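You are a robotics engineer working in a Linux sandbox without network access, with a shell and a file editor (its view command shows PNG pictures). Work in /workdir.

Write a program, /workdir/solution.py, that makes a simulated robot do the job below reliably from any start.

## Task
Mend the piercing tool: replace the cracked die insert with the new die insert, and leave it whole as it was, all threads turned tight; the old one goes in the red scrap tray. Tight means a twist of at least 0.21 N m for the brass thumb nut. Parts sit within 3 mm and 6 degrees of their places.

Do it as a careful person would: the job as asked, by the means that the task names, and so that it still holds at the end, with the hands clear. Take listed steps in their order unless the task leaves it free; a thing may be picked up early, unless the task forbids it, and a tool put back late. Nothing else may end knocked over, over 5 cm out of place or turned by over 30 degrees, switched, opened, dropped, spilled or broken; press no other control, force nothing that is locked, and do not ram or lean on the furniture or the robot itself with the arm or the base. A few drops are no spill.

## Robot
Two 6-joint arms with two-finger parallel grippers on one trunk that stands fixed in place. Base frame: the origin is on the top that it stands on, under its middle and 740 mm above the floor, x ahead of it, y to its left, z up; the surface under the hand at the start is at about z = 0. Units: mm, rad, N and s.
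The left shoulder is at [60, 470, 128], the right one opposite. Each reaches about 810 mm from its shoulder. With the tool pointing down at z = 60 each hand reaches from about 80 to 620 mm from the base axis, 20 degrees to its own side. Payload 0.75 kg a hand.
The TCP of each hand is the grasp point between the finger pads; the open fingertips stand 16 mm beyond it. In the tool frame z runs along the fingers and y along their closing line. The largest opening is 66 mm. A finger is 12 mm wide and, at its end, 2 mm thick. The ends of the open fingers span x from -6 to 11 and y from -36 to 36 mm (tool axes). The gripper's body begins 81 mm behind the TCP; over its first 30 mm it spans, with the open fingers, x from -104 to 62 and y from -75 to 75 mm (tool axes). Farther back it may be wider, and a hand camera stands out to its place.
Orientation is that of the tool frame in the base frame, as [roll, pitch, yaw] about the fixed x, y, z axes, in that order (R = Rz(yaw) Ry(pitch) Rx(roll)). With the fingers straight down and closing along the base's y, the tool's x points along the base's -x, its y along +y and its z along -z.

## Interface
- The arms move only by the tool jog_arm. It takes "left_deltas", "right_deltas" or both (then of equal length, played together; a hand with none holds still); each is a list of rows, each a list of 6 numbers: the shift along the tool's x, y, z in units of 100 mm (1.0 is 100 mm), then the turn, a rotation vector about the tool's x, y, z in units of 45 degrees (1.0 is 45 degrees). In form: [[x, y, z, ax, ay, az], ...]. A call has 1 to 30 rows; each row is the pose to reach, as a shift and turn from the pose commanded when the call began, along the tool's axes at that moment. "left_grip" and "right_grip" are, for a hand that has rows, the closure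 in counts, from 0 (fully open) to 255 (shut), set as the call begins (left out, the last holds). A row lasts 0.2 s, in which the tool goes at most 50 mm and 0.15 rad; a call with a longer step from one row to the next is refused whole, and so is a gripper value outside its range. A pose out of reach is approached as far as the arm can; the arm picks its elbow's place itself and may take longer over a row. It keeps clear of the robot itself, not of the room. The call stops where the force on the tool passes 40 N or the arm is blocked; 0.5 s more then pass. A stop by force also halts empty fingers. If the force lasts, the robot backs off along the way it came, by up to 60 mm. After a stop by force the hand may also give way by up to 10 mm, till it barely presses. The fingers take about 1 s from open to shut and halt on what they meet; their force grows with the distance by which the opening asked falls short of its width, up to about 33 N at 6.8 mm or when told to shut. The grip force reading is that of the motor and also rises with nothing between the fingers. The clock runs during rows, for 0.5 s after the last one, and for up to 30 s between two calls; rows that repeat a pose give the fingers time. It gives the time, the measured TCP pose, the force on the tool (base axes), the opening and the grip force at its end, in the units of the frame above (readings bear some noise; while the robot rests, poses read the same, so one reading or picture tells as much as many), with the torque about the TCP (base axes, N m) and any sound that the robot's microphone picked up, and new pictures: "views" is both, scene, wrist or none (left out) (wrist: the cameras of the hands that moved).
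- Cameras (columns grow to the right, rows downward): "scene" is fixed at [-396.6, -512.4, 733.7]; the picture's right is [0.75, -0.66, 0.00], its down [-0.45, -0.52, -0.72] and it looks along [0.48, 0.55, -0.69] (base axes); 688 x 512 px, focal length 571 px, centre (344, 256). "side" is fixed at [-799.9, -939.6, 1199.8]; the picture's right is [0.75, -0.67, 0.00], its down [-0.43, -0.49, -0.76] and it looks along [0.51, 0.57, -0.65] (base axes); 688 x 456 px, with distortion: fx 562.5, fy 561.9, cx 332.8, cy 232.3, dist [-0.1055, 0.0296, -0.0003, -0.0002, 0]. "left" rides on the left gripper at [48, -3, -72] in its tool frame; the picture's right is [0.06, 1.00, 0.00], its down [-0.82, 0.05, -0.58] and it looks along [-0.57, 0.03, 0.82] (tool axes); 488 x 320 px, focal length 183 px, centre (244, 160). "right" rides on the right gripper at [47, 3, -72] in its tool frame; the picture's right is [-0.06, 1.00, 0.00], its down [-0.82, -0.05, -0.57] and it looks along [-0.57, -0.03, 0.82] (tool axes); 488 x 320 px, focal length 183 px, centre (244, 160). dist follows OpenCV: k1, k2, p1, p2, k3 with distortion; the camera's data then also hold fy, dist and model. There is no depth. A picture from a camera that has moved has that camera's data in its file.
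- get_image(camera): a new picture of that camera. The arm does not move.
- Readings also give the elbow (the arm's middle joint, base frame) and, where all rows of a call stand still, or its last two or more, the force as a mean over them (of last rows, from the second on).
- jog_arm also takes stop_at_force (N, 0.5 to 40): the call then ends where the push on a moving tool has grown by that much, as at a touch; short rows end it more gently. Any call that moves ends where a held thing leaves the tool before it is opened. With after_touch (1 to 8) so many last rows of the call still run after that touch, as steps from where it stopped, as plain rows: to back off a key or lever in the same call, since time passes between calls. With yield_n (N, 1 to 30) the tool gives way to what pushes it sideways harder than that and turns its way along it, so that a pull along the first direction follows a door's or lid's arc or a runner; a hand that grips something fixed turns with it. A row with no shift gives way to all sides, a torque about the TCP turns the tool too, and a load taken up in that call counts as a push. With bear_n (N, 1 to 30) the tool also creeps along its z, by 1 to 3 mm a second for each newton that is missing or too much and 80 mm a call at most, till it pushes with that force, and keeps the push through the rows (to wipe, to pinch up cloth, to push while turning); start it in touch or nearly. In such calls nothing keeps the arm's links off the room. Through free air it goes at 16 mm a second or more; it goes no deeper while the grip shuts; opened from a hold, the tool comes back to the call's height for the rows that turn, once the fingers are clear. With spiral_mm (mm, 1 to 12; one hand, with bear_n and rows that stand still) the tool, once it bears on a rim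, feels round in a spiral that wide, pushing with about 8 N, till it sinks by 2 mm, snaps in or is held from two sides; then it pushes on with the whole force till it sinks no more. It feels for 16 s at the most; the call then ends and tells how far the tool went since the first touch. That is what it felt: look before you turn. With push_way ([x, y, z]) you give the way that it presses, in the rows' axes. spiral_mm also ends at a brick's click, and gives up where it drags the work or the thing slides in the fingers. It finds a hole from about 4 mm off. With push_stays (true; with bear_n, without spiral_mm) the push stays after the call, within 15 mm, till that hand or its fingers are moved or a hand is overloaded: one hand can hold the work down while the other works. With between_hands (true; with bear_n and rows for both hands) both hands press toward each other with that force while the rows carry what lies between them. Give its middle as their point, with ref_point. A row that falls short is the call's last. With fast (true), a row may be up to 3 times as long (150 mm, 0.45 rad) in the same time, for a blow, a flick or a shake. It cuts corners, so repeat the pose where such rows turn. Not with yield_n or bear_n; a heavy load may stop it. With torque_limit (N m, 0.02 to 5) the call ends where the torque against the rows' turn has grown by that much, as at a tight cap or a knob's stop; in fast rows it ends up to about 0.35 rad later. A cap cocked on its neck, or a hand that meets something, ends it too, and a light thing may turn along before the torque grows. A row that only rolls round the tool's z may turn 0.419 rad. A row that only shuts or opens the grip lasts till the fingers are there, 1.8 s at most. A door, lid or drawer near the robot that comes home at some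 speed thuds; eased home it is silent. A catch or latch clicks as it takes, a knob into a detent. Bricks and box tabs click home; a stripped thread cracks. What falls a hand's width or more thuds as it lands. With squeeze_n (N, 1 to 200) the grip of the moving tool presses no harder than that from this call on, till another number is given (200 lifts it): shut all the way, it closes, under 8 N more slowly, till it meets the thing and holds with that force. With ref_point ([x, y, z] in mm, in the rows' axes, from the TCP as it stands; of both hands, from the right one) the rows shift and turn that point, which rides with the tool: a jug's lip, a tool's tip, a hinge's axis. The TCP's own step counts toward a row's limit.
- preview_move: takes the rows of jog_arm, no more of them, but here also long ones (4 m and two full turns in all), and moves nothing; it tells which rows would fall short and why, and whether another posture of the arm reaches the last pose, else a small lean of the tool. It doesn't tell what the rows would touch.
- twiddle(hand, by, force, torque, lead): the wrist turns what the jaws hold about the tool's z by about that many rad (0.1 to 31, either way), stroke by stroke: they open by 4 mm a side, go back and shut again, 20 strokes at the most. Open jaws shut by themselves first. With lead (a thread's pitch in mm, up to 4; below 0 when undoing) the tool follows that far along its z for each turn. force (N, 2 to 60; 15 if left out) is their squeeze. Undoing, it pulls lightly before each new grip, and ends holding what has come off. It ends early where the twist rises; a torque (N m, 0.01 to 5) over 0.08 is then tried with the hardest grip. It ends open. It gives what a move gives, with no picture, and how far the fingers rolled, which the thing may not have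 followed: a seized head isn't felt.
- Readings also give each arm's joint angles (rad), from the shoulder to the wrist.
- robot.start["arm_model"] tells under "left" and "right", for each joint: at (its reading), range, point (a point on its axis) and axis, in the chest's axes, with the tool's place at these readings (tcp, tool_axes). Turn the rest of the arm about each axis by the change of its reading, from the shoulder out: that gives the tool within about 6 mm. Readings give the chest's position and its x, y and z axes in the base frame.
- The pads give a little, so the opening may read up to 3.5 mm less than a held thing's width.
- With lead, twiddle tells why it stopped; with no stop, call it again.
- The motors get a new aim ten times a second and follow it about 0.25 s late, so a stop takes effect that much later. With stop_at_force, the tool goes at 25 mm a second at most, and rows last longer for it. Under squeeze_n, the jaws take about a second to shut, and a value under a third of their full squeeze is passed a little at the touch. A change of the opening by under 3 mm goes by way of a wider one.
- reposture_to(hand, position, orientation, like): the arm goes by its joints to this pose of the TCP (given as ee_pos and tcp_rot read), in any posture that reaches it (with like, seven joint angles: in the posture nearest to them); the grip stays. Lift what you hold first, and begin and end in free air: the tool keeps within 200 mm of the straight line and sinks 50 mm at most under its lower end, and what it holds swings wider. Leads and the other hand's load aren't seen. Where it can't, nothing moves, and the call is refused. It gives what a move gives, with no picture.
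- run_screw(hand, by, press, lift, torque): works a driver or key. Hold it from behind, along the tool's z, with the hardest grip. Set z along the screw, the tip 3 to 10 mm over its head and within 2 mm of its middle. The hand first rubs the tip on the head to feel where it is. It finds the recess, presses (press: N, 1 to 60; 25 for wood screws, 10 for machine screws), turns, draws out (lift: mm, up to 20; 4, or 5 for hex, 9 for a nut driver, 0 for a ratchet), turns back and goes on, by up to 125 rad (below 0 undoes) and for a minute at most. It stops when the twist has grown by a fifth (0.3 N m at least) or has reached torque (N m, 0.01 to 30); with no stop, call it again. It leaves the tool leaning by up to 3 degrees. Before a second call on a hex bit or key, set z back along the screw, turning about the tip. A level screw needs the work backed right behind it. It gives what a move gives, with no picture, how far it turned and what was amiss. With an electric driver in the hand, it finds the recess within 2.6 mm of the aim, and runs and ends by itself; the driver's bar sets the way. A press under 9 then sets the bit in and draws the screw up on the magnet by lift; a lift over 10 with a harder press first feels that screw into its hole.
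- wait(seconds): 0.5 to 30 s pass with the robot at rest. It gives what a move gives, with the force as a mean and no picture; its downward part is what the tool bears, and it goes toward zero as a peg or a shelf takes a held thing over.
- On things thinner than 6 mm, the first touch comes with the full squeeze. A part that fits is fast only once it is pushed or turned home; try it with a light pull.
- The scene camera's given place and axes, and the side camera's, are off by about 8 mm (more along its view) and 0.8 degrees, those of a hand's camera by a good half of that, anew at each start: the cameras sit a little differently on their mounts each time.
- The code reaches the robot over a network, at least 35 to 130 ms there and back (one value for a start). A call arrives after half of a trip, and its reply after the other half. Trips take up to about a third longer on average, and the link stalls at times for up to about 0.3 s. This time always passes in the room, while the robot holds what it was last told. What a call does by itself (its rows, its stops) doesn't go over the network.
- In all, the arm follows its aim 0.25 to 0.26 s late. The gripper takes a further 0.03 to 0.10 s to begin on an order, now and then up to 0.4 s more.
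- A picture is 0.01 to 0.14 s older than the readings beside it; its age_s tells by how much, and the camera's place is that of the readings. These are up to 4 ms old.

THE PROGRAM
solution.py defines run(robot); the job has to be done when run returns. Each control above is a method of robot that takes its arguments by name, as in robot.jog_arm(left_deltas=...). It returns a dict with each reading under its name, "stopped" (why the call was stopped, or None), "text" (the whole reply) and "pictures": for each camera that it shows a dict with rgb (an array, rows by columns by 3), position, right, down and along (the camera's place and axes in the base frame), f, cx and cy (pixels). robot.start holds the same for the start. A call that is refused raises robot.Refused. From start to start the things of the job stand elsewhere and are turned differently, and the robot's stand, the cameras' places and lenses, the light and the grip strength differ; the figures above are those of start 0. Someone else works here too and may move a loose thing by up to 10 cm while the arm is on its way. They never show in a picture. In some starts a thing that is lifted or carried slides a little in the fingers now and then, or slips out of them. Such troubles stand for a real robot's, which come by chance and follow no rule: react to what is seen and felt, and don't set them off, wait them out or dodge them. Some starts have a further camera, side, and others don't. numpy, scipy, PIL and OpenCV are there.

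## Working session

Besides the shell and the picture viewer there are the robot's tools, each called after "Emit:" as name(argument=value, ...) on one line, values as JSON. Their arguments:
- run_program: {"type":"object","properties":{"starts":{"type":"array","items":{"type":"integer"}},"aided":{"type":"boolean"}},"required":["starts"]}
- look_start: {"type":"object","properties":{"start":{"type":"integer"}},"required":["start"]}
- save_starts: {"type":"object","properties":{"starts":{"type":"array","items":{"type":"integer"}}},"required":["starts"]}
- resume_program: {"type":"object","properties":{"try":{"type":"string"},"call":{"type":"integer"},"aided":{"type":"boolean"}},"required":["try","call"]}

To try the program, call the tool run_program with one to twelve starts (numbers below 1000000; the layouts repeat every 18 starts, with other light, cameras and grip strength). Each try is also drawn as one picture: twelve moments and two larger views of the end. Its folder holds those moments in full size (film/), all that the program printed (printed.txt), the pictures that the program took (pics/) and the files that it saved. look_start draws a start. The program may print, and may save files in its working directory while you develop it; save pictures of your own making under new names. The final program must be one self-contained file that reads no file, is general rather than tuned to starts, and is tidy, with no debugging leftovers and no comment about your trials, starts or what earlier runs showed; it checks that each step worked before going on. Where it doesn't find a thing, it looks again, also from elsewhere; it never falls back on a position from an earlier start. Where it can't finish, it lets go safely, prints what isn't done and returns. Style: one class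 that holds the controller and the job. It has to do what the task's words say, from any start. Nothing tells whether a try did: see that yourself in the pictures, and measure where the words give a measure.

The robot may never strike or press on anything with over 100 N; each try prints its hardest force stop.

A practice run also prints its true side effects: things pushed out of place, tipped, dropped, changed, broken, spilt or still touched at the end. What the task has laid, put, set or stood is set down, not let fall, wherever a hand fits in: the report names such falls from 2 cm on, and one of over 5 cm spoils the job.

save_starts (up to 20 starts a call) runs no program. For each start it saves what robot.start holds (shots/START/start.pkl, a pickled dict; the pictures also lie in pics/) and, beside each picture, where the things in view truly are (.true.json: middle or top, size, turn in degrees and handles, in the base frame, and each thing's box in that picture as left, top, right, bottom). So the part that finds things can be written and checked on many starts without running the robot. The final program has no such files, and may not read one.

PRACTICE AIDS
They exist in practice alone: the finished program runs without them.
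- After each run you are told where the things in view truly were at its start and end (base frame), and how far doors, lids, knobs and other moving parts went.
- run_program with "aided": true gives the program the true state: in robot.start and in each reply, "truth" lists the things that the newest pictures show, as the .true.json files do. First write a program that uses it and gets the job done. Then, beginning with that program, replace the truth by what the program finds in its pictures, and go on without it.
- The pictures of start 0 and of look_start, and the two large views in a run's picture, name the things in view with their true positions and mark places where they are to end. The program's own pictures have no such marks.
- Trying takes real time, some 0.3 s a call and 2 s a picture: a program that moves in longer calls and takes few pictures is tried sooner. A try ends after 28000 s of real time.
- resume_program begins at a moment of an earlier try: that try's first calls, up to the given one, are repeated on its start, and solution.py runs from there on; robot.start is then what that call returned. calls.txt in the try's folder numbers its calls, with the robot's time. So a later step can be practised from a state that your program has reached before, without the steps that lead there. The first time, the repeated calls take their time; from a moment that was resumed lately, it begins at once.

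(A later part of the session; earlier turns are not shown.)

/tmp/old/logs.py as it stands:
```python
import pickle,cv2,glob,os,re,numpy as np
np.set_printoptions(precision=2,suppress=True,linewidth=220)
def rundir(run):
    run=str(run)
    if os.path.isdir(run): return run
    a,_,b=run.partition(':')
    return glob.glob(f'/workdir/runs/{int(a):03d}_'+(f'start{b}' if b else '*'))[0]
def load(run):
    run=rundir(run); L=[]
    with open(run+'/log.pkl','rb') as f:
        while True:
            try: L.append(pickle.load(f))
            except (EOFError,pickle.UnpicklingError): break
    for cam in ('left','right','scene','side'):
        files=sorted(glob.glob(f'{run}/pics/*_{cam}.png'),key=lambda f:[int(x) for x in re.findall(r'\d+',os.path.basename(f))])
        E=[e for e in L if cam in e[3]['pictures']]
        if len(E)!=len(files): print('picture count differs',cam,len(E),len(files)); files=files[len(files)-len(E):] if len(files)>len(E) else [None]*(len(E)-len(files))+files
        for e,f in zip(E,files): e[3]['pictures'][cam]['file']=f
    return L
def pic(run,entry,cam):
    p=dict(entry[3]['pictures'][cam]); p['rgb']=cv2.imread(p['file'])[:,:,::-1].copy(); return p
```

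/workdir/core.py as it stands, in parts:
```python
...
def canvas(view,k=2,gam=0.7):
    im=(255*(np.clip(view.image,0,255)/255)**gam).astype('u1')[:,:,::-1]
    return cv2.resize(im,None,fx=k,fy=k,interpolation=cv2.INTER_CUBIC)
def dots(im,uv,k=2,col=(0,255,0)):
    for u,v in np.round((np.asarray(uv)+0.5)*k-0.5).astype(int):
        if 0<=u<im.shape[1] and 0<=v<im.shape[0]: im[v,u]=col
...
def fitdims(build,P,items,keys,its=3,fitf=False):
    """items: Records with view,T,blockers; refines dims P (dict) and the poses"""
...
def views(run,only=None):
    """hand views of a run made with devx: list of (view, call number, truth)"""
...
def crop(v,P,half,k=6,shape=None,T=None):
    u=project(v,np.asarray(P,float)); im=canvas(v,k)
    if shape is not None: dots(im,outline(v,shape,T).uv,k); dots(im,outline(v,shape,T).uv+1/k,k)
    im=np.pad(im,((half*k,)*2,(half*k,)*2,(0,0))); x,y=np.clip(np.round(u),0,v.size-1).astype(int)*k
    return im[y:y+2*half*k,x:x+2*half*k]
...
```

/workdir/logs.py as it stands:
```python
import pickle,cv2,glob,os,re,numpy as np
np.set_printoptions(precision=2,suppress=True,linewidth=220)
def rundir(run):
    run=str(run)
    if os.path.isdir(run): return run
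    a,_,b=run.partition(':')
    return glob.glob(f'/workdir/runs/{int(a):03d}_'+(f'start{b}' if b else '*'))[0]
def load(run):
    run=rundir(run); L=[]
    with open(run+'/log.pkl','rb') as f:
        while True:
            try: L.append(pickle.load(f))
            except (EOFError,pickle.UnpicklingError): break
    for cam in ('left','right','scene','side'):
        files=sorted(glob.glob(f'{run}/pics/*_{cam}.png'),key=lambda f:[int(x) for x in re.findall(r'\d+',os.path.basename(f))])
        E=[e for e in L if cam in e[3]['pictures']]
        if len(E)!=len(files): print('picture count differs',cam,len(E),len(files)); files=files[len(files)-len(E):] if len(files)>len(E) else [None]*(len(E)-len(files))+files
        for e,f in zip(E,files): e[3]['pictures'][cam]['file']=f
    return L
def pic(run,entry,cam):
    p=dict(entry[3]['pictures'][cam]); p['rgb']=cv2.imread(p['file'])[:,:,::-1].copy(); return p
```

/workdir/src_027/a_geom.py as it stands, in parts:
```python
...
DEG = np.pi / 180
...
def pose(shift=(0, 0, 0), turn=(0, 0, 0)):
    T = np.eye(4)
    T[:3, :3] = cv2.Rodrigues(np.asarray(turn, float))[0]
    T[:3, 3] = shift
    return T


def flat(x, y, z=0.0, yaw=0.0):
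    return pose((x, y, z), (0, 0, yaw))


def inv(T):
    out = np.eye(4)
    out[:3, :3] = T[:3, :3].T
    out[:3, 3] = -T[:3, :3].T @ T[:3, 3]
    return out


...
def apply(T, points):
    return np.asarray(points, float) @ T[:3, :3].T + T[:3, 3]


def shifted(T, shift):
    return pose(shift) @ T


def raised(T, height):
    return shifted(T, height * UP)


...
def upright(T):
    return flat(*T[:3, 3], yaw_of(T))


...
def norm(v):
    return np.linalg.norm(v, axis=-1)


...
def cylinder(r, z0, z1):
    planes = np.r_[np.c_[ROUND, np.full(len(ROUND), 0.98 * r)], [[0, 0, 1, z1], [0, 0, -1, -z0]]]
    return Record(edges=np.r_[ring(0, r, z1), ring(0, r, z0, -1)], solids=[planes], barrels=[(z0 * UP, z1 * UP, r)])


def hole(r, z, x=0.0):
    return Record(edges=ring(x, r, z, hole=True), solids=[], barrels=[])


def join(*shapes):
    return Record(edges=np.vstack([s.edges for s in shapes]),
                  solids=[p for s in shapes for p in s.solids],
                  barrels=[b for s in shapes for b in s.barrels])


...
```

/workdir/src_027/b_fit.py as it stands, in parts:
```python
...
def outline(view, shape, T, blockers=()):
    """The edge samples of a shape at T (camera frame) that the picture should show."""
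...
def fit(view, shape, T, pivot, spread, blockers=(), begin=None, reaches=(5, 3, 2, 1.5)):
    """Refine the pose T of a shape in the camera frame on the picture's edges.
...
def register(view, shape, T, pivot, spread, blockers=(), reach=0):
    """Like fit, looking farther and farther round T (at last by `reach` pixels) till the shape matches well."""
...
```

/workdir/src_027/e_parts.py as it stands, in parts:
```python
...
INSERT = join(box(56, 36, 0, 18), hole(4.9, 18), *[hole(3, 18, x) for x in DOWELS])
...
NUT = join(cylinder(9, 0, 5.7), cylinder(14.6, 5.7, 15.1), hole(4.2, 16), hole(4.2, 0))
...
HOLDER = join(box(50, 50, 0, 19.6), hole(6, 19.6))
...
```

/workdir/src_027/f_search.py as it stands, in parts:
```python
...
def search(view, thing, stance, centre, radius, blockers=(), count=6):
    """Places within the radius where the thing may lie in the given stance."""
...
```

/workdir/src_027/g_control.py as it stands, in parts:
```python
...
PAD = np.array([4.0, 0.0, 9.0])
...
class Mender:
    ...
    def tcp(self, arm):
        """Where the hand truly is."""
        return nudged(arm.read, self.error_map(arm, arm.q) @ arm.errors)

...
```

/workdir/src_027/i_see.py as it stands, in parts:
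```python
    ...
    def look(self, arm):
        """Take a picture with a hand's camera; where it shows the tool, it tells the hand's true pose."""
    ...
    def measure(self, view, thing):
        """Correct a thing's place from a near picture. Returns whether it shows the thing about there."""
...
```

```bash
cd /workdir; grep -v "REST\|TRAVEL\| move " runs/029_start238/dev.txt | head -90 | cut -c1-200; echo; grep -B5 -A1 '^!!' runs/029_start217/dev.txt | cut -c1-330 | head -50
```

```text
0 SURVEY cpu 1
   leaflet 0.84 (417.4 -124.6 0.0 | -76.4) ['0.09']
   leaflet 0.84 (417.4 -124.6 0.0 | -76.4) ['0.09']
   leaflet 0.88 (418.4 -123.0 0.0 | -77.1) ['0.09']
3 LOCATE piercing tool  cpu 8
   sightings piercing tool ['0.93 (130.4 -3.8 0.0 | 88.0)']
   sightings piercing tool ['0.93 (130.4 -3.8 0.0 | 88.0)']
3 VISIT piercing tool  cpu 15
     5 look l 0.92 479 [ 3.4 -7.3  0.1  0.1 -2.6 -5.3]
   leaflet 0.92 (417.8 -122.0 0.0 | -76.9) ['0.33']
5 LOCATE scrap tray  cpu 21
   sightings scrap tray ['0.72 (132.3 258.3 0.0 | 89.1)', '0.51 (111.9 259.7 -0.0 | 85.2)']
   sightings scrap tray ['0.68 (135.0 258.7 0.0 | 84.3)']
5 VISIT scrap tray  cpu 23
     8 look l 0.00 0 None
       measure scrap tray True 0.95 215 [ 1.1 -2.1  0.9  0.  -0.  -1. ] (133.4 256.2 -0.1 | 88.1) TRUE [130.0, 260.0, 15.0] yaw -90.0 tilt 0
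8 LOCATE punch holder  cpu 27
   sightings punch holder ['0.70 (100.4 -315.4 -0.0 | 14.4)']
   sightings punch holder ['0.74 (100.5 -315.3 -0.0 | 14.3)']
8 VISIT punch holder  cpu 29
9 VISIT piercing tool  cpu 29
     11 look r 0.91 449 [-0.9 -4.   0.2  0.1  0.1 -3.2]
     14 look r 0.00 0 None
       measure punch holder True 0.88 35 [  9.8 -16.8  -1.1  -0.1  -0.   -2.9] (110.3 -332.1 -1.1 | 11.3) 
14 LOCATE new die insert  cpu 36
   sightings new die insert []
   sightings new die insert []
     17 look l 0.00 0 None
   sightings new die insert []
     19 look l 0.00 0 None
   sightings new die insert ['0.59 (750.6 331.1 -0.0 | 88.2)', '0.55 (749.9 304.7 0.0 | 87.9)', '0.53 (742.6 78.9 0.0 | 87.8)']
19 VISIT new die insert  cpu 50
19 VISIT new die insert  cpu 50
19 VISIT new die insert  cpu 50
     21 look l 1.00 35 None
   sightings new die insert []
     23 look l 0.90 494 [ 3.  -6.2  2.3  0.3 -0.2 -0.2]
   sightings new die insert ['0.64 (617.9 -112.2 -0.0 | 155.6)']
23 VISIT new die insert  cpu 56
     25 look l 0.95 356 [0.3 2.5 1.5 0.3 0.4 0. ]
   sightings new die insert ['0.51 (113.7 89.1 -0.0 | -1.0)']
25 VISIT new die insert  cpu 58
     27 look l 0.95 525 [-0.1  0.1  0.3  0.3 -0.   0. ]
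       measure new die insert False 0.43 62 [ 0.9  0.8  1.  -0.   0.  -1.3] (113.7 89.1 -0.0 | -1.0) TRUE [116.0, -321.0, 9.0] yaw -167.0 tilt 0
     29 look l 0.93 471 [-0.1 -0.9  0.9  0.2  0.8  0.2]
       measure new die insert False 0.58 32 [ -1.5 -28.8  -0.4   0.    0.   -5.3] (113.7 89.1 -0.0 | -1.0) TRUE [116.0, -321.0, 9.0] yaw -167.0 tilt 0
     31 look l 0.87 394 [ 0.4 -0.6 -0.9  0.2  0.1  0.2]
   sightings new die insert ['0.60 (102.3 -296.1 0.0 | 8.6)']
31 VISIT new die insert  cpu 61
     34 look r 0.97 60 None
       measure new die insert False 0.97 20 [  8.8 -28.5   0.8  -0.   -0.    2.9] (102.3 -296.1 0.0 | 8.6) TRUE [116.0, -321.0, 9.0] yaw -167.0 tilt 0
     37 look r 0.92 157 [-9.1 -4.5 -1.5  0.6 -1.  -0.4]
       measure new die insert True 0.89 45 [  4.8 -28.6   0.5  -0.    0.    3.3] (107.1 -324.8 0.5 | 11.8) TRUE [116.0, -321.0, 9.0] yaw -167.0 tilt 0
37 BRING punch punch holder cpu 67
37 PICK punch ('right', 150, 0) cpu 67
     40 look r 0.94 467 [ 0.1  0.4  0.   0.2  0.2 -0.1]
     42 look r 0.96 434 [ 0.1  0.  -0.3 -0.1  0.  -0. ]
     46 touch r 6 (0.7 0.2 99.3 | 150.0) miss [ 0.  -0.4  1.2 -0.2 -0.3  0. ] Fz -8 o 20.9
     47 touch r 5 (0.7 0.2 107.3 | 150.0) miss [-0.1 -0.1  0.8 -0.1  0.2  0. ] Fz -9 o 20.9
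     49 look r 0.92 247 [ 0.3  0.1 -0.2 -0.1  0.2 -0.1]
       held 1.00 70 [-0.1 -0.  -0.1  0.   0.2  0.1] at [ 0.7 -0.  46.3] TRUE [130.0, 0.0, 106.0] yaw -90.0 tilt 0
49 PARK right cpu 68
49 PUT right None True cpu 68
!! 49 put InterruptedError('there is no room to put the punch')
49 RECOVER cpu 68
50 PARK right cpu 68
50 PUT right None True cpu 68
!! 50 put InterruptedError('there is no room to put the punch')
50 RECOVER cpu 69
51 PARK right cpu 69
51 PUT right None True cpu 69
!! 51 put InterruptedError('there is no room to put the punch')
51 RECOVER cpu 70
52 PARK right cpu 70
52 PUT right None True cpu 70
!! 52 put InterruptedError('there is no room to put the punch')
52 RECOVER cpu 71
53 PARK right cpu 71
53 PUT right None True cpu 71
!! 53 put InterruptedError('there is no room to put the punch')
53 RECOVER cpu 72
54 PARK right cpu 72
54 PUT right None True cpu 72
!! 54 put InterruptedError('there is no room to put the punch')
54 RECOVER cpu 73
55 PARK right cpu 73
55 PUT right None True cpu 73
!! 55 put InterruptedError('there is no room to put the punch')
55 RECOVER cpu 74
56 PARK right cpu 74

       measure first thumb nut True 0.93 73 [-0.4  0.7 -0.2  2.1  0.6 -0.3] (129.6 10.0 68.7 | 97.2) TRUE [118.0, 6.0, 73.0] yaw 58.0 tilt 65
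     476 move l 4 (-36.2 4.5 102.7 | -169.7) miss [-0.7  1.  -0.4  0.1  0.1 -0.2] Fz -1 o 42.9
     477 look l 0.94 399 [ 0.6  0.4 -0.3 -0.2  0.2  0.1]
       measure first thumb nut True 0.88 78 [-0.3 -0.  -0.9  2.3  0.8 -4. ] (129.3 10.0 67.9 | 94.5) TRUE [118.0, 6.0, 73.0] yaw 58.0 tilt 65
   # 478 ["left hand out of reach, approached as far as the arm can: row 18 (row 18: the arm would meet the robot's body; short by 1.0 mm and 0.105 rad)"]
!! 478 pick InterruptedError('the left arm was stopped: out of reach')
478 RECOVER cpu 147
--
480 BRING first thumb nut piercing tool cpu 147
480 PICK first thumb nut ('right', 180, -50) cpu 148
480 REST left cpu 148
480 TRAVEL left (336.5 -245.1 190.1 | 76.2) cpu 148
   # 481 ["left hand out of reach, approached as far as the arm can: row 2 (row 2: the arm would meet the robot's body; short by 8.0 mm and 0.035 rad)"]
!! 481 travel InterruptedError('the left arm was stopped: out of reach')
481 RECOVER cpu 148
--
483 BRING first thumb nut piercing tool cpu 148
483 PICK first thumb nut ('left', 0, 30) cpu 149
483 REST right cpu 149
483 TRAVEL left (-39.6 3.1 123.0 | 6.6) cpu 149
   # 484 ["left hand out of reach, approached as far as the arm can: row 5 (row 5: the arm would meet the robot's body; short by 8.0 mm and 0.035 rad)"]
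!! 484 travel InterruptedError('the left arm was stopped: out of reach')
484 RECOVER cpu 150
--
486 BRING first thumb nut piercing tool cpu 150
486 PICK first thumb nut ('left', 0, 40) cpu 151
486 REST right cpu 151
486 TRAVEL left (-41.3 2.8 123.1 | 7.2) cpu 151
   # 487 ["left hand out of reach, approached as far as the arm can: row 7 (row 7: the arm would meet the robot's body; short by 4.0 mm and 0.07 rad)"]
!! 487 travel InterruptedError('the left arm was stopped: out of reach')
487 RECOVER cpu 152
```

```bash
cd /workdir && awk '/BRING first thumb nut piercing/{c++} c>=1' runs/029_start217/dev.txt | awk '/SCREW first thumb nut 1/{d++} d<3' | grep -v "REST\|traces" | head -150 | cut -c1-170; cat > t52.py <<'E'
from core import *
V=views('29:238',[14,37]); ims=[]
for v,(sh,T) in zip(V,[(HOLDER,flat(110.3,-332.1,-1.1,11.3*DEG)),(INSERT,flat(107.1,-324.8,.5,11.8*DEG))]):
    im=canvas(v,1); dots(im,outline(v,sh,inv(v.T)@T).uv,1); ims.append(im)
cv2.imwrite('v/a.png',np.hstack(ims))
E
python3 t52.py
```

```text
443 BRING first thumb nut piercing tool cpu 81
443 PICK first thumb nut ('left', 0, 0) cpu 82
443 TRAVEL left (-24.6 -91.5 61.8 | 90.1) cpu 82
     444 move l 21 (-24.6 -91.5 61.8 | 90.1) miss [ 0.6  2.1  0.8  0.3 -0.   0.2] Fz -2 o 65.8
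     445 look l 0.99 156 [ 0.4 -0.7  1.   0.  -0.5 -0.4]
       measure first thumb nut True 0.89 78 [ 2.2  0.3 -5.5  0.  -0.   0. ] (222.9 40.2 -5.5 | -178.2) TRUE [211.0, 25.0, 8.0] yaw 167.0 tilt 0
     446 move l 5 (-24.4 -93.7 35.1 | 90.1) miss [-1.2 -1.   0.4 -0.1  0.4  0. ] Fz 1 o 42.9
     447 look l 1.00 114 [-0.6 -0.   0.1  0.1 -3.5 -0.2]
       measure first thumb nut True 0.80 75 [ 0.6  0.  -4.5  0.  -0.1  0. ] (223.5 40.2 -4.5 | -178.2) TRUE [211.0, 25.0, 8.0] yaw 167.0 tilt 0
     448 move l 4 (-24.4 -94.2 18.1 | 90.1) miss [ 0.  -0.4 -0.9 -0.  -0.  -0.2] Fz -1 o 42.9
     449 move l 1 (-24.4 -94.2 14.1 | 90.1) miss [-0.3  0.   2.2 -0.1 -0.  -0.2] Fz -2 o 42.9
     450 move l 1 (-24.4 -94.2 14.1 | 90.1) miss [-1.3 -0.3  2.1 -0.1  0.2 -0.1] Fz 2 o 43.3
     451 move l 1 (-24.4 -94.2 14.1 | 90.1) miss [-1.1 -0.3  2.2 -0.1  0.2 -0.1] Fz -1 o 42.9
     453 move l 7 (-26.0 -94.9 58.4 | 90.0) miss [ 0.3 -0.1 -1.8 -0.1 -0.   0. ] Fz -3 o 27.9
     454 look l 0.99 144 [-2.  -1.   3.3  0.3 -2.5 -0.2]
       held 0.80 62 [-1.9  0.6  3.7  0.  -7.8 -0. ] at [-2.8  0.6 23.9] TRUE [211.0, 24.0, 49.0] yaw 165.0 tilt 0
454 PUT left piercing tool cpu 83
454 TRAVEL left (-55.5 0.7 119.0 | -0.0) cpu 83
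     455 move l 21 (-55.5 0.7 119.0 | -0.0) miss [-0.7 -0.3 -0.7  0.2 -0.2  0.2] Fz -1 o 27.9
     456 look l 0.92 199 [ 0.3  0.2 -0.1 -0.   0.5 -0.3]
       held 0.76 59 [-0.3 -0.2  0.4 -0.   0.  -0. ] at [-3.1  0.5 24.3] TRUE [119.0, -1.0, 110.0] yaw 75.0 tilt 8
456 MATE left piercing tool  cpu 84
     457 move l 3 (-55.2 0.5 110.5 | -0.0) miss [ 0.9 -0.9 -3.8 -0.  -0.2 -0.1] Fz 1 o 27.9
     458 look l 0.91 186 [ 0.3  0.   0.1  0.1  0.3 -0.3]
       held 0.84 64 [-0.  -0.1  0.  -0.   0.  -0. ] at [-3.1  0.4 24.3] TRUE [120.0, 1.0, 99.0] yaw 74.0 tilt 8
     459 move l 1 (-55.2 0.4 104.5 | -0.1) miss [ 0.4  0.2 -0.4 -0.   0.  -0.2] Fz -4 o 27.9
     460 look l 0.89 178 [ 0.8 -0.  -0.2  0.1  0.3 -0.1]
       held 0.81 62 [-0.1  0.   0.1 -0.  -0.  -0. ] at [-3.2  0.4 24.5] TRUE [119.0, 0.0, 96.0] yaw 74.0 tilt 8
     461 move l 2 (-55.1 0.4 102.2 | -0.1) miss [0.1 0.6 0.5 0.1 0.2 0.1] Fz 0 o 27.9
     462 move l 2 (-55.1 0.4 101.2 | -0.1) miss [0.4 0.3 2.1 0.1 0.1 0.1] Fz -2 o 27.9
     463 touch l 6 (-55.2 0.7 93.7 | 0.0) miss [-0.4  0.2  1.8 -0.   0.2  0. ] Fz 3 o 27.9
     464 touch l 5 (-55.2 0.7 87.7 | 0.0) miss [-0.7  0.1  2.3 -0.   0.2  0. ] Fz 8 o 27.9
464 LET_GO left cpu 84
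     467 move l 7 (-55.9 0.7 132.0 | 0.1) miss [-1.2 -0.3  0.7 -0.1  0.2  0.2] Fz 4 o 41.8
     468 look l 0.91 240 [ 0.2  0.8  0.1 -0.2  0.4 -0.3]
       measure first thumb nut False 0.48 34 [-2.4 13.3 -0.4  0.   0.   0. ] (129.8 5.8 65.2 | 91.9) TRUE [118.0, 6.0, 73.0] yaw 58.0 tilt 65
468 LOCATE first thumb nut cpu 84
469 VISIT first thumb nut  cpu 102
469 TRAVEL left (6.5 27.9 162.7 | -1.8) cpu 102
     470 move l 4 (6.5 27.9 162.7 | -1.8) miss [-0.   0.6  0.6 -0.1 -0.1  0.1] Fz -3 o 65.8
     471 look l 0.88 309 [-0.8  0.2 -0.2 -0.3 -0.2 -0.2]
471 TRAVEL left (-75.9 -49.6 162.7 | -91.8) cpu 103
     472 move l 18 (-75.9 -49.6 162.7 | -91.8) miss [ 1.3 -1.   2.6  0.  -0.1  0.2] Fz -2 o 65.8
     473 look l 0.72 272 [ 0.1  1.4  1.9 -0.6 -0.2 -0.4]
       offers ['0.71 z72 t70', '0.71 z72 t70', '0.71 z73 t65', '0.71 z73 t65', '0.69 z72 t70', '0.69 z72 t70']
       recognise first thumb nut True [128.   16.5  71.7] yaw 97 tilt 70 TRUE [118.0, 6.0, 73.0] yaw 58.0 tilt 65
473 PICK first thumb nut ('left', 180, -30) cpu 146
473 TRAVEL left (-36.5 4.3 125.4 | -169.5) cpu 146
     474 move l 18 (-36.5 4.3 125.4 | -169.5) miss [0.4 1.  2.8 0.  0.4 0.5] Fz -4 o 65.8
     475 look l 0.93 456 [ 1.7  0.5 -0.3 -0.   0.2 -0.1]
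       measure first thumb nut True 0.93 73 [-0.4  0.7 -0.2  2.1  0.6 -0.3] (129.6 10.0 68.7 | 97.2) TRUE [118.0, 6.0, 73.0] yaw 58.0 tilt 65
     476 move l 4 (-36.2 4.5 102.7 | -169.7) miss [-0.7  1.  -0.4  0.1  0.1 -0.2] Fz -1 o 42.9
     477 look l 0.94 399 [ 0.6  0.4 -0.3 -0.2  0.2  0.1]
       measure first thumb nut True 0.88 78 [-0.3 -0.  -0.9  2.3  0.8 -4. ] (129.3 10.0 67.9 | 94.5) TRUE [118.0, 6.0, 73.0] yaw 58.0 tilt 65
   # 478 ["left hand out of reach, approached as far as the arm can: row 18 (row 18: the arm would meet the robot's body; short by 1.0 mm and 0.105 rad)"]
!! 478 pick InterruptedError('the left arm was stopped: out of reach')
478 RECOVER cpu 147
   # 480 ["left hand out of reach, approached as far as the arm can: row 2 (row 2: the arm would meet the robot's body; short by 7.0 mm and 0.017 rad)"]
     480 move l 5 (-37.9 4.7 125.1 | -106.9) miss [ -0.6   0.6 -26.7   0.2  -0.3   0.1] Fz -4 o 56.8
480 BRING first thumb nut piercing tool cpu 147
480 PICK first thumb nut ('right', 180, -50) cpu 148
480 TRAVEL left (336.5 -245.1 190.1 | 76.2) cpu 148
   # 481 ["left hand out of reach, approached as far as the arm can: row 2 (row 2: the arm would meet the robot's body; short by 8.0 mm and 0.035 rad)"]
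!! 481 travel InterruptedError('the left arm was stopped: out of reach')
481 RECOVER cpu 148
   # 483 ["left hand out of reach, approached as far as the arm can: row 1 (row 1: the arm would meet the robot's body; short by 7.0 mm and 0.017 rad)"]
     483 move l 5 (-37.4 5.2 125.1 | -106.1) miss [ -0.1   0.  -25.9   0.    0.1  -0.1] Fz -4 o 65.8
483 BRING first thumb nut piercing tool cpu 148
483 PICK first thumb nut ('left', 0, 30) cpu 149
483 TRAVEL left (-39.6 3.1 123.0 | 6.6) cpu 149
   # 484 ["left hand out of reach, approached as far as the arm can: row 5 (row 5: the arm would meet the robot's body; short by 8.0 mm and 0.035 rad)"]
!! 484 travel InterruptedError('the left arm was stopped: out of reach')
484 RECOVER cpu 150
     486 move l 1 (-36.2 6.1 130.4 | -104.2) miss [-1.  -0.5  1.6  0.2  0.1 -0.2] Fz -4 o 65.8
486 BRING first thumb nut piercing tool cpu 150
486 PICK first thumb nut ('left', 0, 40) cpu 151
486 TRAVEL left (-41.3 2.8 123.1 | 7.2) cpu 151
   # 487 ["left hand out of reach, approached as far as the arm can: row 7 (row 7: the arm would meet the robot's body; short by 4.0 mm and 0.07 rad)"]
!! 487 travel InterruptedError('the left arm was stopped: out of reach')
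487 RECOVER cpu 152
     489 move l 1 (-37.1 2.9 188.6 | -101.6) miss [-0.3 -1.5 -0.8  0.4  0.3  0.5] Fz -1 o 65.8
489 BRING first thumb nut piercing tool cpu 152
489 PICK first thumb nut ('right', 180, -50) cpu 153
489 TRAVEL left (336.5 -245.1 190.1 | 76.2) cpu 153
     491 move l 36 (336.5 -245.1 190.1 | 76.2) miss [ 0.1  0.4  1.6 -0.2 -0.2  0.3] Fz -1 o 65.8
491 TRAVEL right (-38.7 3.5 128.2 | -172.3) cpu 153
     492 move r 21 (-38.7 3.5 128.2 | -172.3) miss [ 0.1  0.8 -3.4 -0.2  0.2  0. ] Fz -3 o 65.8
     493 look r 0.86 403 [ 0.3  0.6  0.8 -0.1  0.5  0. ]
       measure first thumb nut True 0.76 66 [0.5 0.2 4.6 3.2 0.6 4.9] (129.8 10.2 72.4 | 99.8) TRUE [118.0, 6.0, 73.0] yaw 58.0 tilt 65
     494 move r 3 (-39.7 3.9 110.4 | -167.4) miss [ 0.  -0.5  0.2  0.  -0.1  0. ] Fz -2 o 42.9
     495 look r 0.90 397 [ 0.6 -0.5 -0.4  0.3  0.2  0.1]
       measure first thumb nut True 0.74 63 [ 0.3 -0.8  1.6 -0.7 -0.3  1.6] (130.1 9.3 74.0 | 101.0) TRUE [118.0, 6.0, 73.0] yaw 58.0 tilt 65
     496 move r 4 (-40.5 4.0 93.8 | -165.8) miss [-0.7 -0.   0.   0.2  0.1 -0. ] Fz -4 o 42.9
     497 move r 2 (-40.5 4.0 89.8 | -165.8) miss [ 0.5  0.4  2.2  0.   0.2 -0.2] Fz -6 o 42.9
     498 move r 1 (-40.5 4.0 89.8 | -165.8) miss [ 0.8 -0.2 -2.7 -0.1 -0.2  0.3] Fz -1 o 42.9
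     499 move r 1 (-40.5 4.0 89.8 | -165.8) miss [ 0.2  0.2 -0.9 -0.1 -0.3 -0.2] Fz 3 o 42.9
     501 touch r 6 (-40.4 4.2 97.9 | -165.9) miss [-1.5  0.5 -2.2 -0.   0.4 -0.1] Fz -10 o 27.1
     502 move r 4 (-40.4 4.2 117.9 | -165.9) miss [-1.3  0.5 -1.9 -0.   0.4 -0.1] Fz -6 o 27.1
     503 look r 0.89 317 [ 0.3  0.4 -0.4  0.1  0.3  0.1]
       held 0.88 46 [-0.8 -0.4  3.4 -0.   4.4  0.4] at [ 9.  -0.4 20.2] TRUE [117.0, 4.0, 101.0] yaw 59.0 tilt 65
503 PARK right cpu 157
503 PUT right None True cpu 157
503 TRAVEL right (-100.5 -101.2 61.0 | -89.3) cpu 157
     504 move r 24 (-100.5 -101.2 61.0 | -89.3) miss [-0.2 -0.5  1.4 -0.4  0.2  0.3] Fz -2 o 27.1
     505 look r 0.80 379 [ 4.2  0.8  0.6 -0.  -0.3  1. ]
       held 0.90 16 [-0.5 -0.1  0.8 -0.   0.   0. ] at [ 8.4 -0.5 21. ] TRUE [210.0, -51.0, 51.0] yaw 160.0 tilt 2
505 SET_DOWN right (-100.0 -90.0 0.0 | 90.0) cpu 158
     506 move r 6 (-100.6 -102.2 27.1 | -89.3) miss [ 1.  -0.1 -1.1 -0.1  0.2 -0.2] Fz -1 o 27.1
     507 touch r 4 (-100.6 -102.2 18.1 | -89.3) miss [ 0.4  0.7  1.7  0.2 -0.3 -0.1] Fz 7 o 27.1
     508 touch r 3 (-100.6 -102.2 14.6 | -89.3) miss [ 0.6  0.7  5.1  0.3 -0.7  0. ] Fz 10 o 27.1
508 LET_GO right cpu 158
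     511 move r 7 (-101.5 -100.8 59.7 | -88.6) miss [-2.4  1.9 -4.4  0.5  0.3  0.2] Fz -2 o 40.9
     512 look r 0.84 372 [ 3.   1.2  1.  -0.2 -0.3  0.9]
       measure first thumb nut True 0.92 112 [ 1.1 -0.7  0.5  0.   0.2  0. ] (221.9 -35.5 0.5 | -178.2) TRUE [208.0, -49.0, 8.0] yaw 160.0 tilt 0
512 PICK first thumb nut ('right', 0, 0) cpu 159
512 TRAVEL right (-100.0 -90.4 64.2 | 90.0) cpu 159
     514 move r 38 (-100.0 -90.4 64.2 | 90.0) miss [ 0.8  0.2  3.3 -0.  -0.1 -0.2] Fz -4 o 66.0
     515 look r 0.96 94 [-0.2  0.4  0.1 -0.3  0.1 -0.1]
       measure first thumb nut True 0.84 73 [-0.3  0.1 -4.4 -0.   0.  -0. ] (221.7 -35.4 -4.4 | -178.2) TRUE [208.0, -49.0, 8.0] yaw 160.0 tilt 0
     516 move r 5 (-99.8 -90.1 36.3 | 90.0) miss [ 2.4 -0.3  2.4 -0.1 -0.3 -0.3] Fz 2 o 42.9
     517 look r 0.96 77 None
       measure first thumb nut True 0.79 76 [-0.2  0.1 -3.3  0.1 -0.  -0. ] (221.5 -35.3 -3.3 | -178.2) TRUE [208.0, -49.0, 8.0] yaw 160.0 tilt 0
     518 move r 5 (-99.7 -89.9 19.3 | 90.0) miss [-1.4  0.6  0.9  0.1 -0.   0.1] Fz 1 o 42.9
     519 move r 2 (-99.7 -89.9 15.3 | 90.0) miss [ 0.1  0.4  1.8 -0.   0.1  0.2] Fz 1 o 42.9
     520 move r 1 (-99.7 -89.9 15.3 | 90.0) miss [ 1.7 -0.2  1.9 -0.1 -0.4  0. ] Fz 2 o 42.9
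     521 move r 1 (-99.7 -89.9 15.3 | 90.0) miss [ 1.6 -0.2  1.9  0.  -0.4  0. ] Fz 2 o 42.9
     522 move r 1 (-99.7 -89.9 15.3 | 90.0) miss [ 1.6 -0.   1.9 -0.3 -0.3  0. ] Fz 2 o 42.9
     524 move r 7 (-98.4 -90.4 59.2 | 90.1) miss [-0.  -1.1 -3.6  0.1  0.2  0. ] Fz -2 o 26.8
     525 look r 0.92 80 None
       held 0.99 69 [ 0.9 -0.1 -2.9 -0.  -0.3  0. ] at [ 1.4 -0.1 17.5] TRUE [209.0, -48.0, 47.0] yaw 158.0 tilt 0
525 PUT right piercing tool cpu 160
525 TRAVEL right (-53.5 0.1 112.5 | -180.0) cpu 160
     526 move r 21 (-53.5 0.1 112.5 | -180.0) miss [-1.4 -0.   1.2 -0.2 -0.2 -0. ] Fz -4 o 26.8
     527 look r 0.89 373 [ 0.4  0.8  0.4 -0.3  0.2  0.1]
       held 1.00 69 [ 0.7  0.  -1.1  0.   0.  -0. ] at [ 2.  -0.  16.4] TRUE [119.0, -6.0, 105.0] yaw -112.0 tilt 1
527 MATE right piercing tool  cpu 160
     528 move r 4 (-52.9 0.0 102.4 | -180.0) miss [ 0.5  0.4  0.8 -0.   0.1 -0. ] Fz -2 o 26.8
     529 look r 0.87 385 [ 0.3  0.5  0.3 -0.   0.3  0. ]
       held 0.99 68 [ 0.1 -0.  -0.1  0.   0.1  0. ] at [ 2.1 -0.  16.3] TRUE [119.0, -4.0, 94.0] yaw -112.0 tilt 1
     530 move r 3 (-52.8 0.0 96.3 | -180.0) miss [ 0.1  0.5  1.2  0.1 -0.2  0. ] Fz -2 o 26.8
     531 look r 0.86 389 [ 0.3  0.   0.1 -0.1  0.1 -0. ]
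       held 0.93 62 [ 0.   0.   0.  -0.   0.2 -0. ] at [ 2.2 -0.  16.3] TRUE [119.0, -5.0, 88.0] yaw -112.0 tilt 1
     532 move r 3 (-52.8 0.0 93.8 | -180.0) miss [-0.4 -0.3 -1.4 -0.1  0.  -0. ] Fz -1 o 26.8
     533 touch r 5 (-52.9 -0.4 85.3 | 180.0) miss [ 0.1  0.2  0.5 -0.1 -0.3 -0. ] Fz 6 o 26.8
     534 touch r 5 (-52.9 -0.4 79.3 | 180.0) miss [-0.3 -0.   4.3 -0.  -0.4 -0. ] Fz 12 o 26.8
534 LET_GO right cpu 161
     537 move r 7 (-53.3 -0.9 124.3 | 179.9) miss [ 1.3  0.9 -1.2  0.  -0.3  0.1] Fz 2 o 40.9
     538 look r 0.87 416 [ 0.3  0.4  0.1 -0.1  0.2 -0. ]
       measure first thumb nut True 0.91 83 [-0.  -0.2  0.1 -0.   0.   0. ] (130.7 6.2 67.3 | -88.3) TRUE [120.0, -5.0, 74.0] yaw -112.0 tilt 0
538 SCREW first thumb nut 1 cpu 161
```

View /workdir/v/a.png

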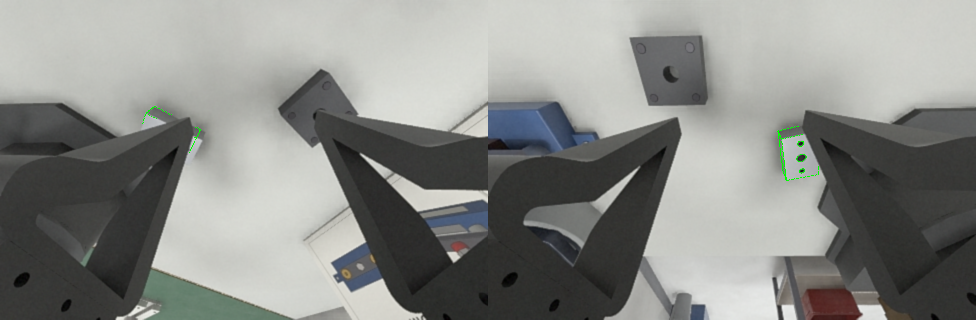

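```bash
cd /workdir
cat > t53.py <<'E'
from core import *
V=views('29:217',[445,447,454,515,517,525]); ims=[]
txt=open(rundir('29:217')+'/dev.txt').read()
for v in V:
    T=inv(v.T)@v.things['first thumb nut'][0]
    if v.n in(445,447,515,517):
        m=re.search(r' %d look.*\n.*measure.*\((\S+) (\S+) (\S+) \|'%v.n,txt); T=inv(v.T)@flat(*map(float,m.groups()))
    ims.append(crop(v,apply(T,(0,0,10)),40,4,NUT,T))
cv2.imwrite('v/a.png',np.vstack([np.hstack(ims[:3]),np.hstack(ims[3:])]))
import collections
S=collections.defaultdict(list)
for d in sorted(glob.glob('runs/02[0569]_*')):
    for loc,nm,sc,z,tz in re.findall(r'look \w \S+ \d+ (\S).*\n +measure \w+ (.*?) True (\S+) .*\(\S+ \S+ (\S+) \|.*TRUE \[\S+ \S+ (\S+)\]',open(d+'/dev.txt').read()):
        if float(tz)<10: S[nm,loc].append(float(z))
for k,v in sorted(S.items()): print(k,len(v),np.percentile(v,[0,2,10,50,90,98,100]))
E
python3 t53.py
```

```text
('die insert', 'N') 49 [-3.5  -1.   -0.42  1.1   2.2   2.51  2.8 ]
('die insert', '[') 114 [-4.5  -2.38 -0.37  1.    1.5   2.2   2.5 ]
('plate', 'N') 68 [-1.8  -1.77 -1.13 -0.1   1.1   1.4   1.5 ]
('plate', '[') 65 [-1.5  -1.34 -0.8   0.1   0.76  1.14  1.4 ]
('thumb nut', 'N') 63 [-6.5  -6.06 -4.02 -0.9   0.1   0.38  1.2 ]
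('thumb nut', '[') 203 [-5.5  -4.69 -3.2  -0.4   0.98  1.7   2.3 ]
```

View /workdir/v/a.png

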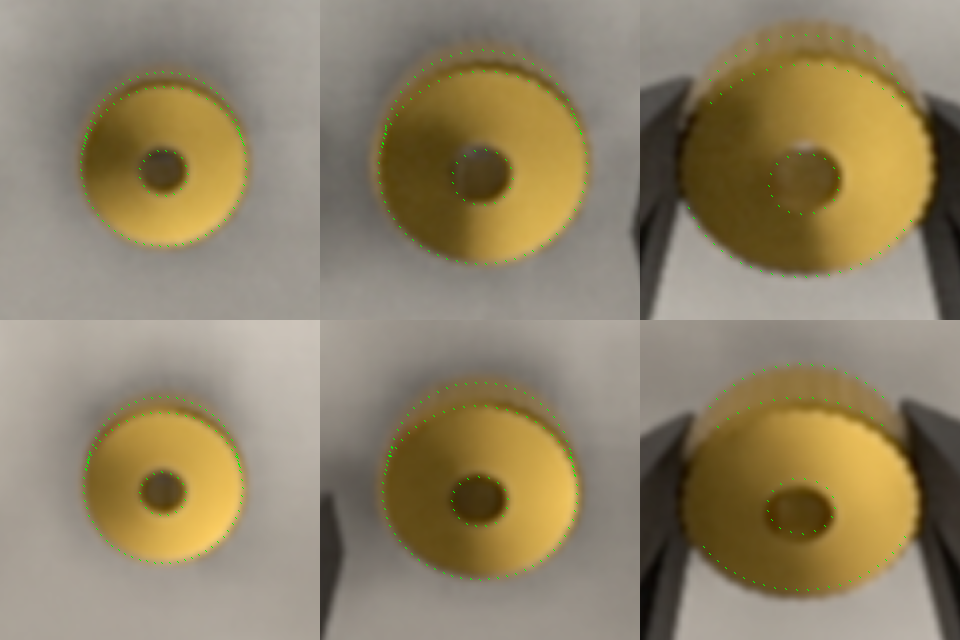

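```bash
cd /workdir && cat > mknut.py <<'E'
# collect nut views: on table (measure), in hand (inspect), on stud (gauge)
from core import *
out=[]
for d in sorted(glob.glob('runs/02[569]_*')):
    txt=open(d+'/dev.txt').read(); want={}
    for n,nm,x,y,z,tz in re.findall(r'(\d+) look .*\n +measure (\w+ thumb nut) True .*\((\S+) (\S+) (\S+) \|.*TRUE \[\S+ \S+ (\S+)\] yaw \S+ tilt 0',txt):
        if float(tz)<10: want[int(n)]=('table',nm,0.0,float(z))
    for n,tz,tilt in re.findall(r'(\d+) look .*\n +held .*TRUE \[\S+ \S+ (\S+)\] yaw \S+ tilt (\d+)',txt): want[int(n)]=('hand',None,float(tz)-8,float(tilt))
    for k,(n,tz) in enumerate(re.findall(r'(\d+) look .*\n +nut .*TRUE \[\S+ \S+ (\S+)\]',txt)):
        if k%5==0: want[int(n)]=('stud',None,float(tz)-8,0)
    for v in views(d,want):
        kind,nm,z,e=want[v.n]
        if kind=='hand':
            nm=v.load
            if 'nut' not in nm or e>10: continue
        if kind=='stud': nm=min(('first thumb nut','second thumb nut'),key=lambda k:norm((v.things[k][0]-v.tcp)[:2,3]))
        out.append(Record(run=d[5:],n=v.n,kind=kind,z=z,e=e,P=v.things[nm][0],T=v.T,tcp=v.tcp,mount=v.mount,located=v.located,tool=v.tool,image=v.image.astype('f2'),masked=v.masked,f=v.f,centre=v.centre,size=v.size))
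pickle.dump(out,open('/tmp/nuts.pkl','wb')); print(len(out))
E
python3 mknut.py; cat > t54.py <<'E'
from core import *
from multiprocessing import Pool
cv2.setNumThreads(1)
V=pickle.load(open('/tmp/nuts.pkl','rb'))
def model(r,top,lo=5.7,R=14.6):
    return join(cylinder(9,0,lo),cylinder(R,lo,top),hole(4.2,16),hole(4.2,0),*([cylinder(r,top-2,16)] if r else []))
def test(a):
    sh=model(*a); rng=np.random.default_rng(0); R={'table':[],'hand':[],'stud':[]}
    for v0 in V:
        v=Record(**vars(v0)); v.image=v.image.astype('f4'); P=v.P; ray=P[:3,3]-v.T[:3,3]
        if v.kind=='table':
            T=upright(shifted(P,ray*(0-P[2,3])/ray[2]))
            f=register(v,sh,inv(v.T)@T,inv(v.T)@pose(T[:3,3]),(10,10,1.5,.004,.004,.002),(),30)
        elif v.kind=='stud':
            T=inv(v.T)@raised(P,rng.normal(0,.7)); f=fit(v,sh,T,T,(.2,.2,3,.002,.002,.002))
        else:
            T=inv(v.T)@v.tcp@pose((rng.normal(0,1),0,rng.normal(0,1.5)))@inv(v.tcp)@P
            f=register(v,sh,T,inv(v.mount)@pose(PAD),(4,.7,4,.004,.12,.01))
        W=v.T@f.T; R[v.kind].append((W[2,3]-v.z,f.score,np.arccos(min(W[2,2],1))/DEG-v.e*(v.kind=='hand')))
    o=str(a)
    for k,r in R.items(): r=np.array(r); o+='\n  %s z %s score %s'%(k,np.percentile(r[:,0],[0,2,10,50,90,98,100]),np.percentile(r[:,1],[0,2,50]))+(' tilt %s'%np.percentile(r[:,2],[50,90,98,100]) if k=='hand' else '')
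    return o
if __name__=='__main__':
    import sys
    for o in Pool(2).imap(test,eval(sys.argv[1])): print(o,flush=True)
E
OMP_NUM_THREADS=1 python3 t54.py "[(0,15.1),(13.7,15.1),(13.4,15.0),(14,15.1)]"
```

```text
945
(0, 15.1)
  table z [-5.5  -3.73 -2.26 -0.45  0.8   1.64  2.33] score [0.74 0.81 0.92]
  hand z [-8.85 -1.23 -0.48  0.51  1.66  2.47  3.45] score [0.71 0.77 0.95] tilt [ 0.53  6.32  8.26 21.28]
  stud z [-0.65 -0.51 -0.24  0.3   0.77  1.02  1.57] score [0.15 0.84 0.96]
(13.7, 15.1)
  table z [-4.15 -1.8  -0.85  0.15  0.95  1.2   2.41] score [0.64 0.72 0.89]
  hand z [-8.6  -0.74 -0.01  0.78  1.43  1.75  4.09] score [0.47 0.74 0.96] tilt [ 0.41  1.39  2.43 24.81]
  stud z [-0.99 -0.57 -0.17  0.47  0.99  1.38  2.  ] score [0.13 0.79 0.95]
(13.4, 15.0)
  table z [-2.75 -2.43 -0.88  0.29  1.15  1.54  2.51] score [0.62 0.7  0.87]
  hand z [-5.03 -0.3   0.23  1.1   1.83  2.69  5.49] score [0.18 0.67 0.94] tilt [ 0.64  1.69  8.6  20.13]
  stud z [-1.46 -0.83 -0.19  0.51  1.13  1.54  2.27] score [0.13 0.74 0.94]
(14, 15.1)
  table z [-2.92 -2.27 -1.57 -0.34  0.98  1.86  2.55] score [0.78 0.85 0.92]
  hand z [-8.53 -1.06 -0.45  0.41  1.3   2.1   4.54] score [0.61 0.75 0.96] tilt [ 1.31  3.05 15.43 22.92]
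  stud z [-0.79 -0.6  -0.31  0.21  0.68  0.89  1.3 ] score [0.17 0.86 0.95]
```

```bash
cd /workdir && cat > t55.py <<'E'
from t54 import *
def build(P): return join(cylinder(9,0,5),cylinder(P['R'],P['lo'],P['top']),hole(P['h'],P['hz']),cylinder(P['r'],13,16))
for kind,init in (('hand',(13.7,15.1)),('hand',(13.9,14.6)),('stud',(13.7,15.1)),('stud',(13.9,14.6))):
    P=dict(R=14.6,lo=5.7,top=init[1],h=4.2,r=init[0],hz=16.01); items=[]
    for v0 in [v for v in V if v.kind==kind][::3]:
        v=Record(**vars(v0)); v.image=v.image.astype('f4')
        if abs(v.P[2,3]-v.z)<1.5: items.append(Record(view=v,T=inv(v.T)@v.P,blockers=()))
    fitdims(build,P,items,['lo','top','h','r'],6)
E
OMP_NUM_THREADS=1 python3 t55.py; OMP_NUM_THREADS=1 python3 t54.py "[(13.85,15.0),(13.85,14.7),(14,14.7),(13.7,14.7),(14,14.9,5.7,14.75),(13.85,14.9,5.7,14.75)]"
```

```text
lo=6.00(0.05) top=14.79(0.02) h=4.17(0.01) r=13.66(0.01) f 182.9 res 0.123 scores [0.67 0.89 0.96 1.  ]
lo=6.00(0.05) top=14.77(0.02) h=4.17(0.01) r=13.67(0.01) f 182.9 res 0.126 scores [0.75 0.88 0.96 1.  ]
lo=6.03(0.05) top=14.71(0.02) h=4.06(0.01) r=13.65(0.01) f 182.9 res 0.13 scores [0.21 0.87 0.95 1.  ]
lo=6.03(0.05) top=14.69(0.02) h=4.06(0.01) r=13.65(0.01) f 182.9 res 0.134 scores [0.2  0.87 0.95 0.99]
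(13.85, 15.0)
  table z [-4.62 -1.67 -0.89  0.03  0.93  1.15  2.36] score [0.64 0.74 0.89]
  hand z [-8.78 -0.8  -0.14  0.66  1.3   1.62  2.05] score [0.47 0.76 0.96] tilt [ 0.71  2.02  3.09 23.29]
  stud z [-0.87 -0.58 -0.21  0.41  0.94  1.29  1.97] score [0.12 0.78 0.95]
(13.85, 14.7)
  table z [-4.42 -1.61 -0.77  0.14  1.    1.27  2.38] score [0.64 0.73 0.89]
  hand z [-8.62 -0.77 -0.13  0.69  1.45  1.81  2.41] score [0.31 0.77 0.96] tilt [ 0.87  1.98  2.77 16.8 ]
  stud z [-0.86 -0.53 -0.17  0.44  0.94  1.23  2.03] score [0.13 0.78 0.95]
(14, 14.7)
  table z [-4.69 -1.71 -0.91 -0.1   0.89  1.12  2.32] score [0.64 0.74 0.9 ]
  hand z [-8.76 -1.06 -0.35  0.47  1.21  1.72  2.26] score [0.6  0.79 0.97] tilt [ 1.38  2.7   3.64 15.84]
  stud z [-0.84 -0.66 -0.32  0.21  0.72  0.96  1.67] score [0.16 0.79 0.96]
(13.7, 14.7)
  table z [-4.02 -1.64 -0.61  0.31  1.12  1.42  2.47] score [0.63 0.73 0.89]
  hand z [-8.31 -0.44  0.07  0.82  1.51  1.86  3.39] score [0.45 0.73 0.95] tilt [ 0.46  1.59  5.92 17.46]
  stud z [-0.76 -0.5  -0.07  0.56  1.09  1.36  2.08] score [0.13 0.77 0.95]
(14, 14.9, 5.7, 14.75)
  table z [-4.   -2.14 -1.42 -0.67  0.22  0.43  1.63] score [0.63 0.74 0.89]
  hand z [-9.5  -1.29 -0.71  0.08  0.79  1.24  1.54] score [0.46 0.76 0.96] tilt [ 0.84  2.12  3.02 16.93]
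  stud z [-1.05 -0.75 -0.44  0.22  0.73  1.13  1.85] score [0.12 0.8  0.96]
(13.85, 14.9, 5.7, 14.75)
  table z [-3.17 -1.86 -1.24 -0.44  0.31  0.61  1.75] score [0.63 0.72 0.88]
  hand z [-9.39 -1.28 -0.59  0.2   0.86  1.19  1.72] score [0.44 0.74 0.95] tilt [ 0.45  1.6   2.83 17.75]
  stud z [-0.94 -0.65 -0.34  0.29  0.79  1.25  1.91] score [0.13 0.78 0.95]
```

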